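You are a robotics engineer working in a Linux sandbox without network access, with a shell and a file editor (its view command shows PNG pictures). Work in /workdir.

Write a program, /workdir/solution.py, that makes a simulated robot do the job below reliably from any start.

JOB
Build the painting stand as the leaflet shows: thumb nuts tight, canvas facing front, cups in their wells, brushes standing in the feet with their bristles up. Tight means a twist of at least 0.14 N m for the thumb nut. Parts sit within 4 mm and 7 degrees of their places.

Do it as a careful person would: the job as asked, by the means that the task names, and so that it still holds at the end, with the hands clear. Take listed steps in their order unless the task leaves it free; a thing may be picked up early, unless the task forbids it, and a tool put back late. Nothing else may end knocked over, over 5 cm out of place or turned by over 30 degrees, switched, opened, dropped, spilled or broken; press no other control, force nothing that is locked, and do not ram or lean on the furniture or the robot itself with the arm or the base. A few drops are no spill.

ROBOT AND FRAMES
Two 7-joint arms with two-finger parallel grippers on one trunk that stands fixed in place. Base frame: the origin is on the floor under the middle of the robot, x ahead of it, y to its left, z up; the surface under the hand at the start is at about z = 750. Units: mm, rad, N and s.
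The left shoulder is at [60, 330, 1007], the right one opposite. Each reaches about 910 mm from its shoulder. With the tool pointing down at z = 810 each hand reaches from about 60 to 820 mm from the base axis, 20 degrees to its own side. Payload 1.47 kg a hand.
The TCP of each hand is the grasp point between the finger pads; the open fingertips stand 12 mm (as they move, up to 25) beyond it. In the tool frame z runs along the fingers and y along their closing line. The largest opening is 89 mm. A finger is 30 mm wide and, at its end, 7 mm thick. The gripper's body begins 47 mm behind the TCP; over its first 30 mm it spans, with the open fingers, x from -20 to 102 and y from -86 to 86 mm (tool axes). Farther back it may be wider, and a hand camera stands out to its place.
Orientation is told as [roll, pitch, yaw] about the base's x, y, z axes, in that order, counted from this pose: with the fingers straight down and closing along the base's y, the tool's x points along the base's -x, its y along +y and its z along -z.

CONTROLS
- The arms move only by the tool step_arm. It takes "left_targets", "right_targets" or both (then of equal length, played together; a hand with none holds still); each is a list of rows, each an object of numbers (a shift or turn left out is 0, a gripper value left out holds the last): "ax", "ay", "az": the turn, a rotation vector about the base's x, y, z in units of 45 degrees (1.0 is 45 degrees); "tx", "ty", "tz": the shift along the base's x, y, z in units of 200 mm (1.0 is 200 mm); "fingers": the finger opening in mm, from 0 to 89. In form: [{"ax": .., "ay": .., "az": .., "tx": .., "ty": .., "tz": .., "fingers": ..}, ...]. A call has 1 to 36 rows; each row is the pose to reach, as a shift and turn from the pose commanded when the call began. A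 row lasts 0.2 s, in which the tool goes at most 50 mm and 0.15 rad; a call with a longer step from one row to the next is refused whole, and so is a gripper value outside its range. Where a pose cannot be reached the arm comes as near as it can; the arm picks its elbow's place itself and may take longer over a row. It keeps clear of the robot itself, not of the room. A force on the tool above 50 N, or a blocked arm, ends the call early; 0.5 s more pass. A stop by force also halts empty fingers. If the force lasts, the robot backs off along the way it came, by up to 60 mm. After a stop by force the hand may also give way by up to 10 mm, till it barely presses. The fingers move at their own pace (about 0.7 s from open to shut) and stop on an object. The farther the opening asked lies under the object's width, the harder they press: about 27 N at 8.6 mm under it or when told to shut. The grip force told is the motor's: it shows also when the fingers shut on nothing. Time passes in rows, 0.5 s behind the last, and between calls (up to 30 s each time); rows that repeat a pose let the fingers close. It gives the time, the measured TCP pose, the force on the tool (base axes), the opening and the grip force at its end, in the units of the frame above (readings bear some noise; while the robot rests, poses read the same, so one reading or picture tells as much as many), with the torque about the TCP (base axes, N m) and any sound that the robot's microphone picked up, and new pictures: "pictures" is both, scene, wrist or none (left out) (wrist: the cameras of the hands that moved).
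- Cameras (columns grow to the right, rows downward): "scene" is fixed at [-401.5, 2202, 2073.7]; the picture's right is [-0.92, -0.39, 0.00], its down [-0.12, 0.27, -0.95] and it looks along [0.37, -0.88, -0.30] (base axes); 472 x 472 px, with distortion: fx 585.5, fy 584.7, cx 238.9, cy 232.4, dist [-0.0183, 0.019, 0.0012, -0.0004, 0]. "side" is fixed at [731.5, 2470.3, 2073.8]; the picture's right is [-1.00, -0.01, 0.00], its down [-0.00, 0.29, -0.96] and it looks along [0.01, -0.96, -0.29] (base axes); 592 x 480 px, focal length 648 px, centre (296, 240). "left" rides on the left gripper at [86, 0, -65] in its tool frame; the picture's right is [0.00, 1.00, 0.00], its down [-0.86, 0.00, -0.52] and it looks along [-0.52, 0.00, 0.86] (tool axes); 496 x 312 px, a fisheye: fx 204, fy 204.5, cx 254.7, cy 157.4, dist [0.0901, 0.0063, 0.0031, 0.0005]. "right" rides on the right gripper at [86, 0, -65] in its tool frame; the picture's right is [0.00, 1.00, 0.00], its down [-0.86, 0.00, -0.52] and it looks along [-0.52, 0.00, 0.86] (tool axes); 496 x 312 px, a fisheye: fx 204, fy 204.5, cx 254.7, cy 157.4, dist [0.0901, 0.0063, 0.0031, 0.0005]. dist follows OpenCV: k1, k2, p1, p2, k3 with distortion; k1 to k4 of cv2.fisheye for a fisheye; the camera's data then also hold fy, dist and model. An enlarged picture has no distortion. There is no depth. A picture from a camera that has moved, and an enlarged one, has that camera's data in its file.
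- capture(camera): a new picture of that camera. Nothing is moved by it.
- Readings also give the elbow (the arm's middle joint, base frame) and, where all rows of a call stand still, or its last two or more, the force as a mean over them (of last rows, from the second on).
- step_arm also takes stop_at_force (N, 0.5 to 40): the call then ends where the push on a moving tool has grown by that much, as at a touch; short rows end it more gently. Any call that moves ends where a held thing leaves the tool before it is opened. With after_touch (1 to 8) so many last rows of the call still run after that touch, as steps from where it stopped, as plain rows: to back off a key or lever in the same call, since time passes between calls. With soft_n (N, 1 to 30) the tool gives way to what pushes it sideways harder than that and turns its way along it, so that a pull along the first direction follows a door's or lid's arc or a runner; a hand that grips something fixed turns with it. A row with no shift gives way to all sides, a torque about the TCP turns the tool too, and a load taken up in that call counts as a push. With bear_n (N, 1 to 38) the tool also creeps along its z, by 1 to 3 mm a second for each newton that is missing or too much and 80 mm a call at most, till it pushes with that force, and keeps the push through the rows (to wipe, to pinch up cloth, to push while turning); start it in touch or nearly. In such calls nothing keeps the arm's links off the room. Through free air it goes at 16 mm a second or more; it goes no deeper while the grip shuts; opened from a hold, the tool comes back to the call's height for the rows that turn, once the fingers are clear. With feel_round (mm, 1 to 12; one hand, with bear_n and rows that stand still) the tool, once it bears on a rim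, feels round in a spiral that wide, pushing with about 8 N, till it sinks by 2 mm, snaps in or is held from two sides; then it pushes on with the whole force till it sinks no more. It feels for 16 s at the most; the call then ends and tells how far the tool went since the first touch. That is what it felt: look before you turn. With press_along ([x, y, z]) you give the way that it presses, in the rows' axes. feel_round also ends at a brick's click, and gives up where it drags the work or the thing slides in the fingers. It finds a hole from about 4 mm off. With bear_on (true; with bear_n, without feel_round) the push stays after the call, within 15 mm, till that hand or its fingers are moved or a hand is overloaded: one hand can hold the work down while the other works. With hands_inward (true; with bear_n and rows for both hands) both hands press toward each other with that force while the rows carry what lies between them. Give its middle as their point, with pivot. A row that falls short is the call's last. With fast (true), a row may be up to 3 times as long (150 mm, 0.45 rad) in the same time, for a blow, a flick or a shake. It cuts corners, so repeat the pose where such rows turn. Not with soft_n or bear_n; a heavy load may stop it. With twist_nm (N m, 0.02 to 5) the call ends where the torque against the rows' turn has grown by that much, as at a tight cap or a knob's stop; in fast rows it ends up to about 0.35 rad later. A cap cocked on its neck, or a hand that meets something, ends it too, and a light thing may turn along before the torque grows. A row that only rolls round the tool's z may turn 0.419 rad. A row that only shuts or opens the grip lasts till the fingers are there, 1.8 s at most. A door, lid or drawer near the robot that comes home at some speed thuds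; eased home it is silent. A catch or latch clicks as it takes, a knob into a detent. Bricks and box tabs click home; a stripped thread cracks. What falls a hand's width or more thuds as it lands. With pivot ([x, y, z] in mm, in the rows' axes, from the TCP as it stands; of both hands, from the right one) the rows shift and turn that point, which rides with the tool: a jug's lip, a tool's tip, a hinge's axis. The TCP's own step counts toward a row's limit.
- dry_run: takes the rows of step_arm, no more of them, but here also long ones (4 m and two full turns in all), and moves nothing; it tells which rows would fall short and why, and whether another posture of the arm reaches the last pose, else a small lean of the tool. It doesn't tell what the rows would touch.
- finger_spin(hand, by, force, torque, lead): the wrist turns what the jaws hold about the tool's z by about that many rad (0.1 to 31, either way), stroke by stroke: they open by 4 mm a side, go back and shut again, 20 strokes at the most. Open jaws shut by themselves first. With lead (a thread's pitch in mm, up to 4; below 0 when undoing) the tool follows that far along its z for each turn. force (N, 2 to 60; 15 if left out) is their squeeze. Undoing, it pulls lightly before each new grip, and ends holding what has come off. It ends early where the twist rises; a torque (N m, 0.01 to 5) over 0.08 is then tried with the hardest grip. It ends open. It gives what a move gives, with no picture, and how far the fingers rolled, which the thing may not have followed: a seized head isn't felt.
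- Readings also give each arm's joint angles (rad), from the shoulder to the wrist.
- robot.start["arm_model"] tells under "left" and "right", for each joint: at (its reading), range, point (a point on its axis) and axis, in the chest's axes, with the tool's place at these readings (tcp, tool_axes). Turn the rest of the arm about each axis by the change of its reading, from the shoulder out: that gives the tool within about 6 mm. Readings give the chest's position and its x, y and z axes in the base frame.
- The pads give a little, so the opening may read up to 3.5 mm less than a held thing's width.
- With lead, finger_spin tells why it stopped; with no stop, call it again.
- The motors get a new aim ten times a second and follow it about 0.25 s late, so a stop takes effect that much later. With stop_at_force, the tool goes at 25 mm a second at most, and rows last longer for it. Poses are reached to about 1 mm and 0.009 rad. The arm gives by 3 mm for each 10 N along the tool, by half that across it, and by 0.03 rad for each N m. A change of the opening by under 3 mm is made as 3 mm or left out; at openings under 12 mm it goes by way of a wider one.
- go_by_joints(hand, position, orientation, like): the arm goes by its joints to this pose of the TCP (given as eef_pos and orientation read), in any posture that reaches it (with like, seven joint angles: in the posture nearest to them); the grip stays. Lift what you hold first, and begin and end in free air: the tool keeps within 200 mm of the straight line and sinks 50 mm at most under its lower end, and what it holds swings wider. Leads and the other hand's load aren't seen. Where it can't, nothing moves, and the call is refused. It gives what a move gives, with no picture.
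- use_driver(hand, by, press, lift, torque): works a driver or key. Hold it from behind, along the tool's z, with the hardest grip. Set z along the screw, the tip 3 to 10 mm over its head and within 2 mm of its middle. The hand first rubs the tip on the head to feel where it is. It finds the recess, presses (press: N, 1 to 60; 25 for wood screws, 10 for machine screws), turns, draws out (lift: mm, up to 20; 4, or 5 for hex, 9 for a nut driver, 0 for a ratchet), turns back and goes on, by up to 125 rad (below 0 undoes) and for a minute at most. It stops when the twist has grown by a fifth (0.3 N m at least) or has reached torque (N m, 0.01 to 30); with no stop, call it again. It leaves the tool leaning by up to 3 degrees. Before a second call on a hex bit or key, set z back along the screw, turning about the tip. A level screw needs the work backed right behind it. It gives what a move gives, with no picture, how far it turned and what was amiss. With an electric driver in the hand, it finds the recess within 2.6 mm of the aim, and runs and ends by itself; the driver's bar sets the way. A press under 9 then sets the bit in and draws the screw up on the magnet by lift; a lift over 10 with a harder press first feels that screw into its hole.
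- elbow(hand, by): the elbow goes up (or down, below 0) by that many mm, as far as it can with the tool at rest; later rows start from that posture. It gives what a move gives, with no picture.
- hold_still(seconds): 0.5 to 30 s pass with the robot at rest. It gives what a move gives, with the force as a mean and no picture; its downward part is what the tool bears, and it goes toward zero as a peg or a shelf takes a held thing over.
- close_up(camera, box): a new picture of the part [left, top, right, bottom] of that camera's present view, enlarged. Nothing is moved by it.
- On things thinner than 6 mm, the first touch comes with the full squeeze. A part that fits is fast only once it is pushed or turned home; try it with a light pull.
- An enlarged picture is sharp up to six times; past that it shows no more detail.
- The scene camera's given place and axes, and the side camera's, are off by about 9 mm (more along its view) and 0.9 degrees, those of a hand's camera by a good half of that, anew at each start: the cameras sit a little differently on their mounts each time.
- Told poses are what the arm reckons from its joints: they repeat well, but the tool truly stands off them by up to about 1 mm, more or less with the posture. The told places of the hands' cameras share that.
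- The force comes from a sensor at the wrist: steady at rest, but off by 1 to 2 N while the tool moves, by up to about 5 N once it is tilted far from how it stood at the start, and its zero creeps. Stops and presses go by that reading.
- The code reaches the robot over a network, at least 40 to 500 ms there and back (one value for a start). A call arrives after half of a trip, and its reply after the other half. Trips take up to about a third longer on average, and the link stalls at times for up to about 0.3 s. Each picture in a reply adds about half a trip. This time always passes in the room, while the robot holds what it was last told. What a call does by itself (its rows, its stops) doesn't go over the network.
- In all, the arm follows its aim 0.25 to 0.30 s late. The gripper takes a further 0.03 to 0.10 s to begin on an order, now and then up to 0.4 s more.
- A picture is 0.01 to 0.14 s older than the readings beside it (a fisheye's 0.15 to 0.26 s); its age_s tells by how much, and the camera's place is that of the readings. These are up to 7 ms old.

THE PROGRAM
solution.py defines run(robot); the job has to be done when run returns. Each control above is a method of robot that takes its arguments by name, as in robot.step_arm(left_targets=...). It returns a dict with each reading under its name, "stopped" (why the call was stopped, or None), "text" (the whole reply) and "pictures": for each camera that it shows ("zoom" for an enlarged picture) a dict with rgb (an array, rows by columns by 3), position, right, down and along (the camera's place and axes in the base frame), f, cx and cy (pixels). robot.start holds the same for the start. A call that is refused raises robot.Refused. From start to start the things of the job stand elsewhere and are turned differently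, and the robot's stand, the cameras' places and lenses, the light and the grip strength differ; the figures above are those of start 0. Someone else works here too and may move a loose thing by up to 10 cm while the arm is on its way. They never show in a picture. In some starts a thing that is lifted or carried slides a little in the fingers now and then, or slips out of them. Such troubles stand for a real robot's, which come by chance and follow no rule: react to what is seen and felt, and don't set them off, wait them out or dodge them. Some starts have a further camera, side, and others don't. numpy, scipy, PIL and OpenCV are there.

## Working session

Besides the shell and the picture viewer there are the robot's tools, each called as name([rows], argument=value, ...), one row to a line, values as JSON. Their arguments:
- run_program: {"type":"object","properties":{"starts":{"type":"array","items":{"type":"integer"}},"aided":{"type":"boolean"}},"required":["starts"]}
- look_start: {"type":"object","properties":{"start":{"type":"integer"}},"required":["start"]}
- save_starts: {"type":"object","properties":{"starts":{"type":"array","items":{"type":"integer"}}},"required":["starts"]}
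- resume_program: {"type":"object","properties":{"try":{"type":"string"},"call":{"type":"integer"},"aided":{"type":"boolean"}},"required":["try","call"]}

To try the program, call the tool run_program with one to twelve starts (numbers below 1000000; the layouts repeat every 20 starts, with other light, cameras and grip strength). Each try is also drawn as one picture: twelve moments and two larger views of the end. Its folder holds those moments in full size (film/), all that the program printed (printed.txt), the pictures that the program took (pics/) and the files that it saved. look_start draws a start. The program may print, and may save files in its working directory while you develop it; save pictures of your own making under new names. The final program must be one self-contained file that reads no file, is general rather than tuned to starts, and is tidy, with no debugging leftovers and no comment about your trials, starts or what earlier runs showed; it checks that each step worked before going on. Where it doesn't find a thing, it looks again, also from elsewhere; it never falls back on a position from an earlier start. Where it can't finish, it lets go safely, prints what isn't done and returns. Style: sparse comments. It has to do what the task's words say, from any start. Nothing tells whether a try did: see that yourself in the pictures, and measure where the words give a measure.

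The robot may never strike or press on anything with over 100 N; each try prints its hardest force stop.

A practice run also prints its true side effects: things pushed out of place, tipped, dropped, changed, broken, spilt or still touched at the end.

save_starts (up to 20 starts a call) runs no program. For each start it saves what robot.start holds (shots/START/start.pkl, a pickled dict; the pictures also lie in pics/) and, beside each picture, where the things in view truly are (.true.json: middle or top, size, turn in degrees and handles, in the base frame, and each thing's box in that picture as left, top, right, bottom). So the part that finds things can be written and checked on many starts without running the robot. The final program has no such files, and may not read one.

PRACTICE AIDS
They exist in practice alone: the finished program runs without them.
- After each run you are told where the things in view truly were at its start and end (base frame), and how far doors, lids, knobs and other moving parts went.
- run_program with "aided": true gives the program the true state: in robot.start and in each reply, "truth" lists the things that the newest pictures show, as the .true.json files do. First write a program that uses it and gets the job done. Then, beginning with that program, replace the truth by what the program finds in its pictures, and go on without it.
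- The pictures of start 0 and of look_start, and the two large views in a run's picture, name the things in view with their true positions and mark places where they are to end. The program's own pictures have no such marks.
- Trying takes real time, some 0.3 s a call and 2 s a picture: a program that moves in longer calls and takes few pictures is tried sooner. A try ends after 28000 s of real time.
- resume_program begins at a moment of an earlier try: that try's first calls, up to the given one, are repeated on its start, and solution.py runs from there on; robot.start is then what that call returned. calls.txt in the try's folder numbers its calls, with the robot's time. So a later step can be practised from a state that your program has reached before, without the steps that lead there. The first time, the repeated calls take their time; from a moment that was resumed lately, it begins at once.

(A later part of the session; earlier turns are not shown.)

```bash
cd /workdir && ls && wc -l src/*.py
```

```text
build.py
d0000_after.jpg
dev.py
dims.py
dr.py
e.py
e0.py
e1.py
e2.py
e3.py
e4.py
e5.py
explib.py
f1.txt
f2.txt
fake.py
h1.py
h2.py
lost.py
mont.py
off.py
p.py
pics
rect.py
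rigs
runs
shots
slips.py
sm.py
solution.py
src
src_015
src_016
src_017
src_018
src_024
src_025
start0
sub.py
t_all.sh
t_beam.py
t_c.py
t_cup.py
t_drop.py
t_fat.py
t_grp.py
t_h.py
t_i.py
t_nut.py
t_p.py
t_plan.py
t_rec.py
t_rim.py
t_see.py
t_u.py
t_watch.py
t_way.py
tl.py
tx.py
v
vv.py
   172 src/00_head.py
   120 src/10_shape.py
   131 src/15_kinds.py
    25 src/20_paint.py
   214 src/30_fit.py
   306 src/35_find.py
   136 src/36_hunt.py
   145 src/40_kin.py
   125 src/45_arm.py
   374 src/50_plan.py
   285 src/60_look.py
   258 src/70_act.py
   276 src/75_shift.py
   361 src/80_job.py
  2928 total
run 025 done (drop harness). (use 21:13 as deadline)
```

```bash
cd /workdir && cat src/00_head.py src/10_shape.py src/15_kinds.py
```

```text
"""Builds the painting stand of the leaflet with two arms and their hand cameras.

Lengths are in mm, angles in rad, forces in N. A pose is a 4 x 4 matrix in the base frame.
"""
import contextlib
import copy
import functools
import itertools
import warnings

import cv2
import numpy as np
from scipy.sparse.csgraph import dijkstra
from scipy.spatial.transform import Rotation

warnings.filterwarnings('ignore', 'Gimbal lock')

HANDS = ('left', 'right')
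X, Y, Z = np.eye(3)
DEG = np.pi / 180


# ---------------------------------------------------------------- geometry

def turn(vector):
    return cv2.Rodrigues(np.asarray(vector, float))[0]


def turn_of(R):
    return Rotation.from_matrix(R[:3, :3]).as_rotvec()


def pose(p=(0, 0, 0), R=None):
    T = np.eye(4)
    T[:3, 3] = p
    if R is not None:
        T[:3, :3] = R
    return T


def spin(vector):
    return pose(R=turn(vector))


def inv(T):
    return pose(-T[:3, :3].T @ T[:3, 3], T[:3, :3].T)


def apply(T, points):
    return np.asarray(points, float) @ T[:3, :3].T + T[:3, 3]


def nudged(T, twist):
    """T shifted and turned about its own origin, both in base axes."""
    return pose(T[:3, 3] + twist[:3], turn(twist[3:]) @ T[:3, :3])


def twist_between(A, B):
    return np.r_[B[:3, 3] - A[:3, 3], turn_of(B[:3, :3] @ A[:3, :3].T)]


def norm(v):
    return np.linalg.norm(v, axis=-1)


def unit(v):
    v = np.asarray(v, float)
    return v / (norm(v)[..., None] + 1e-12)


def cross(a, b):
    return a[..., [1, 2, 0]] * b[..., [2, 0, 1]] - a[..., [2, 0, 1]] * b[..., [1, 2, 0]]


def angle(a, b):
    return np.arccos(np.clip(np.sum(unit(a) * unit(b), axis=-1), -1, 1))


CORNERS = np.array(list(itertools.product((-1., 1.), repeat=3)))


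class Boxes:
    """A set of oriented boxes."""

    def __init__(self, centre=(), half=(), axes=None):
        self.centre = np.asarray(centre, float).reshape(-1, 3)
        self.half = np.asarray(half, float).reshape(-1, 3)
        self.axes = np.tile(np.eye(3), (len(self.half), 1, 1)) if axes is None else np.asarray(axes)

    @staticmethod
    def spans(*spans):
        s = np.array(spans, float).reshape(-1, 3, 2)
        return Boxes(s.mean(2), np.abs(s[..., 1] - s[..., 0]) / 2)

    @staticmethod
    def join(sets):
        sets = [Boxes()] + list(sets)
        return Boxes(*(np.concatenate([getattr(s, k) for s in sets]) for k in ('centre', 'half', 'axes')))

    def __len__(self):
        return len(self.half)

    def __add__(self, other):
        return Boxes.join([self, other])

    def __getitem__(self, which):
        return Boxes(self.centre[which], self.half[which], self.axes[which].reshape(-1, 3, 3))

    def at(self, T):
        return Boxes(apply(T, self.centre), self.half, T[:3, :3] @ self.axes)

    def grown(self, by):
        return Boxes(self.centre, np.maximum(self.half + by, 0.01), self.axes)

    def corners(self):
        return (self.centre[:, None] + (CORNERS * self.half[:, None]) @ self.axes.transpose(0, 2, 1)).reshape(-1, 3)

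    def distance(self, points):
        """From each point to each box."""
        local = (np.asarray(points)[None] - self.centre[:, None]) @ self.axes
        return norm(np.maximum(np.abs(local) - self.half[:, None], 0)).T

    def crossings(self, points, eye):
        """Per box, point and axis: at what share of the way to the eye the box's two faces are passed."""
        start = (points[None] - self.centre[:, None]) @ self.axes
        ray = (eye - points)[None] @ self.axes
        ray[np.abs(ray) < 1e-9] = 1e-9
        a, b = (-self.half[:, None] - start) / ray, (self.half[:, None] - start) / ray
        return np.minimum(a, b), np.maximum(a, b)

    def hides(self, points, eye):
        if not len(self) or not len(points):
            return np.zeros(len(points), bool)
        enter, leave = self.crossings(points, eye)
        enter = enter.max(2)
        return ((leave.min(2) > np.maximum(enter, 0)) & (enter < 1)).any(0)

    def first_hits(self, points, eye):
        """Per point, the height at which a look at it from the eye first meets a box, and the number of that face."""
        share, face = np.zeros((2, len(points)))
        for k in range(len(self)):
            (enter,), (leave,) = self[[k]].crossings(points, eye)
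            last = functools.reduce(np.minimum, leave.T)
            nearer = (last > functools.reduce(np.maximum, enter.T, share)) & (last < 1)
            share[nearer], face[nearer] = last[nearer], 3 * k + leave[nearer].argmin(1)
        return points[:, 2] + share * (eye[2] - points[:, 2]), face

    def gaps(self, other, limit=40.0):
        """Per box, a lower bound of its distance to the other set; below 0 where they overlap."""
        out = np.full(len(self), float(limit))
        if not len(self) or not len(other):
            return out
        i, j = np.nonzero(other.distance(self.centre) - norm(self.half)[:, None] < limit)
        if not len(i):
            return out
        A, a, b = self.axes[i].transpose(0, 2, 1), self.half[i], other.half[j]
        R = A @ other.axes[j]
        t = np.einsum('nij,nj->ni', A, other.centre[j] - self.centre[i])
        M = np.abs(R)
        gap = np.maximum((np.abs(t) - a - np.einsum('nij,nj->ni', M, b)).max(1),
                         (np.abs(np.einsum('ni,nij->nj', t, R)) - b - np.einsum('ni,nij->nj', a, M)).max(1))
        p, q = [1, 2, 0], [2, 0, 1]
        across = (np.abs(t[:, q, None] * R[:, p] - t[:, p, None] * R[:, q])
                  - a[:, p, None] * M[:, q] - a[:, q, None] * M[:, p]
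                  - b[:, None, p] * M[:, :, q] - b[:, None, q] * M[:, :, p])
        length = np.sqrt(np.maximum(1 - R ** 2, 1e-12))
        gap = np.maximum(gap, np.where(length > 0.05, across / length, -1e9).max((1, 2)))
        np.minimum.at(out, i, gap)
        return out

    def gap(self, other, limit=40.0):
        return self.gaps(other, limit).min(initial=limit)


# ---------------------------------------------------------------- shapes

BEVEL = 0.5


class Shape:
    """What a part fills (boxes) and shows (edges), in its own frame."""

    def __init__(self, paint, step=2.5):
        self.paint, self.step = paint, step
        self.solid = Boxes()
        self.opaque = Boxes()
        self.rows = []
        self.tubes = []

    def fill(self, *spans):
        self.solid += Boxes.spans(*spans)
        self.opaque += Boxes.spans(*spans).grown(-0.15)
        return self

    def edge(self, a, b, n1, n2, depth, hole=False, count=None):
        a, b = np.array(a, float), np.array(b, float)
        length = norm(b - a)
        count = count or int(np.clip(round(length / self.step), 5, 48))
        margin = min(1.0, 0.2 * length) / length
        weight = 1.5 if hole else np.sqrt(length / count / self.step)
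        for t in np.linspace(margin, 1 - margin, count):
            self.rows.append(np.r_[a + t * (b - a), (b - a) / length, n1, n2, depth, hole, weight])

    def prism(self, outline, axis, low, high, sides=True):
        """Edges of a counter-clockwise outline drawn out along an axis."""
        u, v, w = np.roll(np.eye(3), -axis - 1, 0)
        points = [a * u + b * v for a, b in outline]
        for before, a, b in zip(points[-1:] + points, points, points[1:] + points[:1]):
            normal, previous = unit(cross(b - a, w)), unit(cross(a - before, w))
            for level, cap in ((low, -w), (high, w)):
                self.edge(a + level * w, b + level * w, cap, normal, high - low)
            if sides and cross(previous, normal) @ w > 0:
                self.edge(a + low * w, a + high * w, previous, normal, min(norm(b - a), norm(a - before)))
        return self

    def slab(self, x, y, z):
        self.prism([(x[0], y[0]), (x[1], y[0]), (x[1], y[1]), (x[0], y[1])], 2, *z)
        return self.fill((x, y, z))

    def slot(self, x, y, size, *levels):
        """Rims of a rectangular hole; a level is (z, the side that the face looks to)."""
        a, b = size[0] / 2, size[1] / 2
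        for z, side in levels:
            for s in (-1, 1):
                self.edge((x + s * a, y - b, z), (x + s * a, y + b, z), side * Z, -s * X, 99, True)
                self.edge((x - a, y + s * b, z), (x + a, y + s * b, z), side * Z, -s * Y, 99, True)
        return self

    def ring(self, x, y, radius, *levels, hole=True, depth=99, count=20):
        for z, side in levels:
            for t in np.arange(count) * 2 * np.pi / count:
                out = np.array([np.cos(t), np.sin(t), 0])
                self.rows.append(np.r_[np.array([x, y, z]) + radius * out, cross(Z, out), side * Z,
                                       -out if hole else out, depth, hole, 1.5 if hole else 1.0])
        return self

    def band(self, z, radius, side=1):
        """The line round a rod at which its paint ends."""
        for t in np.arange(0, 360, 15) * DEG:
            out = np.array([np.cos(t), np.sin(t), 0])
            self.rows.append(np.r_[radius * out + z * Z, cross(Z, out), out, 5 * side * Z, 99, True, 1.0])
        return self

    def tube(self, low, high, radius, top=None, painted=True):
        self.tubes.append((low, high, radius, radius if top is None else top, painted))
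        return self

    def done(self):
        self.table = np.array(self.rows).reshape(-1, 15)
        corners = self.solid.corners()
        self.low, self.high = corners.min(0), corners.max(0)
        points = np.random.default_rng(0).uniform(self.low, self.high, (400, 3))
        self.core = points[self.opaque.distance(points).min(1) == 0][:80]
        return self

    def scaled(self, scale):
        shape = copy.copy(self)
        shape.table = np.c_[self.table[:, :3] * scale, self.table[:, 3:]]
        shape.opaque = Boxes(self.opaque.centre * scale, self.opaque.half * scale)
        return shape

    def seen_from(self, eye, focal):
        """Edge points facing the eye: places, tangents, outward sides, weights, and
        kinds (0 outline, 1 crease, 2 rim of a hole, 3 outline of another colour)."""
        t = self.table
        way = eye - t[:, :3]
        far = norm(way)
        f1, f2 = (way * t[:, 6:9]).sum(1) / far, (way * t[:, 9:12]).sum(1) / far
        hole = t[:, 13] > 0
        crease = (np.minimum(f1, f2) > 0) & ~hole
        narrow = np.minimum(f1, f2) * t[:, 12] * focal / far < 5
        keep = np.where(hole, f1 > 0.15, (np.maximum(f1, f2) > 0) & ~(crease & narrow))
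        kind = np.where(hole, 2, crease * 1)
        out = t[:, 6:9] + t[:, 9:12]
        graze = unit(cross(way, t[:, 3:6]))
        graze = np.where(crease[:, None], unit(out), graze * np.sign((graze * out).sum(1))[:, None])
        P = t[:, :3] + BEVEL * (graze - out) * ~hole[:, None]
        parts = [(P[keep], t[keep, 3:6], out[keep], t[keep, 14], kind[keep])]
        reach = np.hypot(eye[0], eye[1])
        for low, high, r0, r1, painted in self.tubes:
            if reach > 1.5 * r0:
                s = np.linspace(0.08, 0.92, int(np.clip((high - low) / self.step * 1.5, 4, 30)))
                for side in (-1, 1):
                    t = np.arctan2(eye[1], eye[0]) + side * np.arccos(r0 / reach)
                    out = np.array([np.cos(t), np.sin(t), 0])
                    a, b = r0 * out + low * Z, r1 * out + high * Z
                    ones = np.ones((len(s), 1))
                    parts.append((a + s[:, None] * (b - a), ones * unit(b - a), ones * out, ones[:, 0],
                                  np.full(len(s), 0 if painted else 3)))
        P, tangent, out, weight, kind = (np.concatenate(c) for c in zip(*parts))
        keep = ~self.opaque.hides(P + 0.4 * out, eye)
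        return P[keep], tangent[keep], out[keep], weight[keep], kind[keep]


def rotations(axis, count, flip=None):
    turns = [spin(axis * 2 * np.pi * k / count) for k in range(count)]
    return turns + ([T @ spin(flip * np.pi) for T in turns] if flip is not None else [])


class Kind(Shape):
    """A part of the kit. Its frame lies as the stand's does once it is built in:
    x to the back, y to the left, z up."""

    def __init__(self, name, paint, grams, turns=(np.eye(4),), rests=(Z,), step=2.5):
        super().__init__(paint, step)
        self.name, self.weight, self.turns, self.rests = name, grams / 102, list(turns), rests
        self.pinches, self.props = [], Boxes()
        self.round = len(self.turns) >= 12
        self.handle, self.upright, self.play = np.zeros(3), 0.0, (0.3, 0.3, 0.3, 0.003, 0.003, 0.005)
        self.heart, self.aside, self.perch = np.zeros(3), np.zeros(3), 0.0

    def fancy(self, grasps, middles):
        """What speaks against these grasps for building it in."""
        coaxial = (1 + grasps[..., 2, 2]) * 50 + norm(grasps[..., :2, 3])
        return norm(middles - self.handle) / 35 + self.upright * coaxial

    def way(self, T):
        """The level direction in which it is longest at this pose."""
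        return unit(T[:3, np.argmax((self.high - self.low) * norm(T[:2, :3].T))] * (1, 1, 0))

    def props_at(self, T):
        way = self.way(T)
        return self.props.at(pose(T[:3, 3], np.c_[way, cross(Z, way), Z]))

    def pinch(self, axis, *faces):
        """The fingers may close along this axis on these spans."""
        self.pinches.append((axis, Boxes.spans(*faces)))
        return self

    def bar(self, x, y, z, *axes):
        for axis in axes:
            self.pinch(axis, (x, y, z))
        return self.slab(x, y, z)

    def disc(self, radius, low, high):
        for a in (0, 30 * DEG, 60 * DEG):
            self.solid += Boxes([(0, 0, (low + high) / 2)], [(radius, 0.27 * radius, (high - low) / 2)]).at(spin(a * Z))
            self.solid += Boxes([(0, 0, (low + high) / 2)], [(0.27 * radius, radius, (high - low) / 2)]).at(spin(a * Z))
        for a in (0, 45 * DEG):
            self.opaque += Boxes([(0, 0, (low + high) / 2)], [(0.7 * radius, 0.7 * radius, (high - low) / 2 - 0.1)]).at(spin(a * Z))
        return self


POST_Y, FOOT_Y, WELL_Y, BRUSH_X, BEAM_TOP, SHOULDER, GROOVE = 66.0, 100.0, 102.0, -64.0, 32.0, 89.0, -1.0


def kit():
    both = (-1, 1)
    beam = Kind('beam', 'beech', 200)
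    a, b = FOOT_Y - 9.3, FOOT_Y + 9.3
    beam.prism([(-120, 0), (120, 0), (120, 32), (b, 32), (b, 12), (a, 12), (a, 32), (-a, 32), (-a, 12), (-b, 12),
                (-b, 32), (-120, 32)], 0, -24, 24)
    beam.fill(*[((-24, 24), y, (0, 32)) for y in ((-a, a), (b, 120), (-120, -b))], ((-24, 24), (-120, 120), (0, 12)))
    beam.slot(0, 0, (8.5, 20.5), (32, 1))

    post = Kind('post', 'beech', 22, rotations(Z, 4), (X,)).bar((-6, 6), (-6, 6), (-111, SHOULDER), 0)
    post.tube(SHOULDER, 111, 3, painted=False).ring(0, 0, 3, (111, 1), hole=False, count=12)
    post.solid += Boxes.spans(((-3, 3), (-3, 3), (SHOULDER, 111)))
    post.opaque += Boxes.spans(((-2.1, 2.1), (-2.1, 2.1), (SHOULDER, 110.8)))

    foot = Kind('foot', 'beech', 42, rests=(Z, Y, X))
    foot.prism([(-13, -80), (13, -80), (13, 80), (-13, 80), (-13, 24.4), (-0.7, 24.4), (-0.7, -24.4), (-13, -24.4)],
               1, -9, 9).ring(BRUSH_X, 0, 3.8, (13, 1))
    legs = [(x, (-9, 9), (-13, 13)) for x in ((-80, -24.4), (24.4, 80))]
    bridge = ((-24.4, 24.4), (-9, 9), (-0.7, 13))
    foot.fill(bridge, *legs).pinch(1, bridge, *legs).pinch(2, legs[0]).pinch(2, legs[1])

    block = Kind('block', 'walnut', 18, rotations(Z, 4, X), step=2.0).bar((-16, 16), (-16, 16), (-15, 15), 0, 2)
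    block.slot(0, 0, (12.8, 12.8), (15, 1), (-15, -1))

    faces = ((7, 1), (-7, -1))
    ledge = Kind('ledge', 'beech', 100, rests=(Z, X)).bar((-27.5, 27.5), (-124, 124), (-7, 7), 0, 2)
    ledge.pinch(0, ((-27.5, -20), (-50, 50), (GROOVE + 1, 7)))
    ledge.solid = Boxes.spans(((-27.5, 27.5), (-124, 124), (-7, GROOVE)), ((-27.5, -20), (-76, 76), (-7, 7)),
                              ((-3, 27.5), (-76, 76), (-7, 7)), *[((-27.5, 27.5), (s * 76, s * 124), (-7, 7)) for s in both])
    ledge.slot(5.5, 0, (9.1, 21.1), *faces).slot(-11.5, 0, (17, 152), (7, 1))
    clamp = Kind('clamp', 'cherry', 70, rests=(Z, X)).bar((-24.5, 24.5), (-84, 84), (-7, 7), 0, 2)
    clamp.slot(12.5, 0, (9, 21), *faces).slot(-4.5, 0, (17, 152), (-7, -1))
    rail = Kind('rail', 'beech', 30, rotations(Z, 2, X), (Z, X)).bar((-12, 12), (-84, 84), (-6, 6), 0, 2)
    rail.slot(0, 0, (9, 21), (6, 1), (-6, -1))
    for side in both:
        beam.slot(0, side * POST_Y, (12.1, 12.1), (32, 1))
        ledge.slot(5.5, side * POST_Y, (12.6, 12.6), *faces).ring(-0.5, side * WELL_Y, 15.4, (7, 1), count=32)
        clamp.slot(12.5, side * POST_Y, (12.6, 12.6), *faces)
        rail.ring(0, side * POST_Y, 3.6, (6, 1), (-6, -1))

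    canvas = Kind('canvas', 'linen', 60, rests=(Z, X, Y), step=4).bar((-8, 8), (-75, 75), (-50, 50), 0)
    mast = Kind('mast', 'cherry', 25, rotations(Z, 2, X), (X, Y)).bar((-4, 4), (-10, 10), (-120, 120), 0, 1)

    washer = Kind('washer', 'steel', 8, rotations(Z, 24, X), step=1.5).disc(10, -2, 2)
    washer.ring(0, 0, 10, (2, 1), (-2, -1), hole=False, depth=4, count=32).ring(0, 0, 3.6, (2, 1), (-2, -1))
    washer.pinch(0, ((-10, 10), (-1, 1), (-2, 2)))

    nut = Kind('nut', 'brass', 45, rotations(Z, 12), (Z, X), 1.5).disc(13, -2, 7.5).disc(7.2, -7.5, -2)
    nut.prism([(13.5 * np.cos(t), 13.5 * np.sin(t)) for t in (np.arange(12) + 0.5) * 30 * DEG], 2, -2, 7.5, False)
    nut.ring(0, 0, 3.2, (7.5, 1), (-7.5, -1)).ring(0, 0, 7.2, (-7.5, -1), hole=False, depth=5)
    nut.tube(-2, 7.5, 13.2).tube(-7.5, -2, 7.2)
    nut.pinch(0, ((-13, 13), (-3, 3), (-2, 7.5))).pinch(0, ((-7.2, 7.2), (-3, 3), (-7.5, -2)))

    cup = Kind('cup', 'steel', 10, rotations(Z, 24), (Z, X), 2.0).disc(15, -14, 14).tube(-12.6, 14, 15)
    cup.ring(0, 0, 13.6, (-14, -1), count=32).ring(0, 0, 14.7, (14, 1), count=48).band(14, 15).band(-12.6, 15, -1)
    cup.pinch(0, ((-15, 15), (-1, 1), (-14, 14))).pinch(2, ((-10, 10), (-10, 10), (-14, 14)))

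    brush = Kind('brush', 'red', 6, rotations(Z, 24), (X,)).fill(((-3.6, 3.6), (-3.6, 3.6), (-65, 65)))
    brush.opaque = Boxes.spans(((-2.4, 2.4), (-2.4, 2.4), (-64, 48)))
    brush.tube(-63, 24.7, 3.5).band(24.7, 3.5).tube(24.7, 46.7, 3.5, 2.8, False).tube(54, 63, 2.6, 0.5, False)
    brush.ring(0, 0, 3.2, (-65, -1), hole=False, count=10).pinch(0, ((-3.6, 3.6), (-1, 1), (-65, 26)))
    beam.play, post.play = (1.2, 1.2, 1.0, 0.003, 0.003, 0.003), (0.2, 0.2, 0.3, 0.0015, 0.0015, 0.006)
    canvas.play = brush.play = (0.8, 0.8, 0.4, 0.005, 0.015, 0.01)
    block.play = nut.play = washer.play = (0.4, 0.4, 0.4, 0.01, 0.01, 0.05)
    post.handle, brush.handle, nut.upright = -45 * Z, -15 * Z, 10.0
    canvas.props = Boxes.spans(*[((-41, 41), (s * 8.5, s * 15), (-50, -37)) for s in both])
    post.props = mast.props = Boxes.spans(*[((s * 64, s * 75), (-24, 24), (-13, -5)) for s in both])
    brush.props = Boxes.spans(*[((s * 25, s * 35), (-9.5, 9.5), (-10, 3)) for s in both])
    washer.props = Boxes.spans(((-4, 4), (-4, 4), (-9, -2)))
    post.heart, brush.heart, canvas.aside = -11 * Z, -18 * Z, -16 * X
    post.perch = mast.perch = washer.perch = brush.perch = 7.0
    return {k.name: k.done() for k in (beam, post, foot, block, ledge, canvas, clamp, rail, mast, washer, nut, cup, brush)}


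KIT = kit()
STOCK = [KIT[name] for name in ('ledge', 'clamp', 'canvas', 'mast', 'post', 'post', 'foot', 'foot', 'rail', 'block',
                                'block', 'brush', 'brush', 'nut', 'nut', 'cup', 'cup', 'washer', 'washer')]
```

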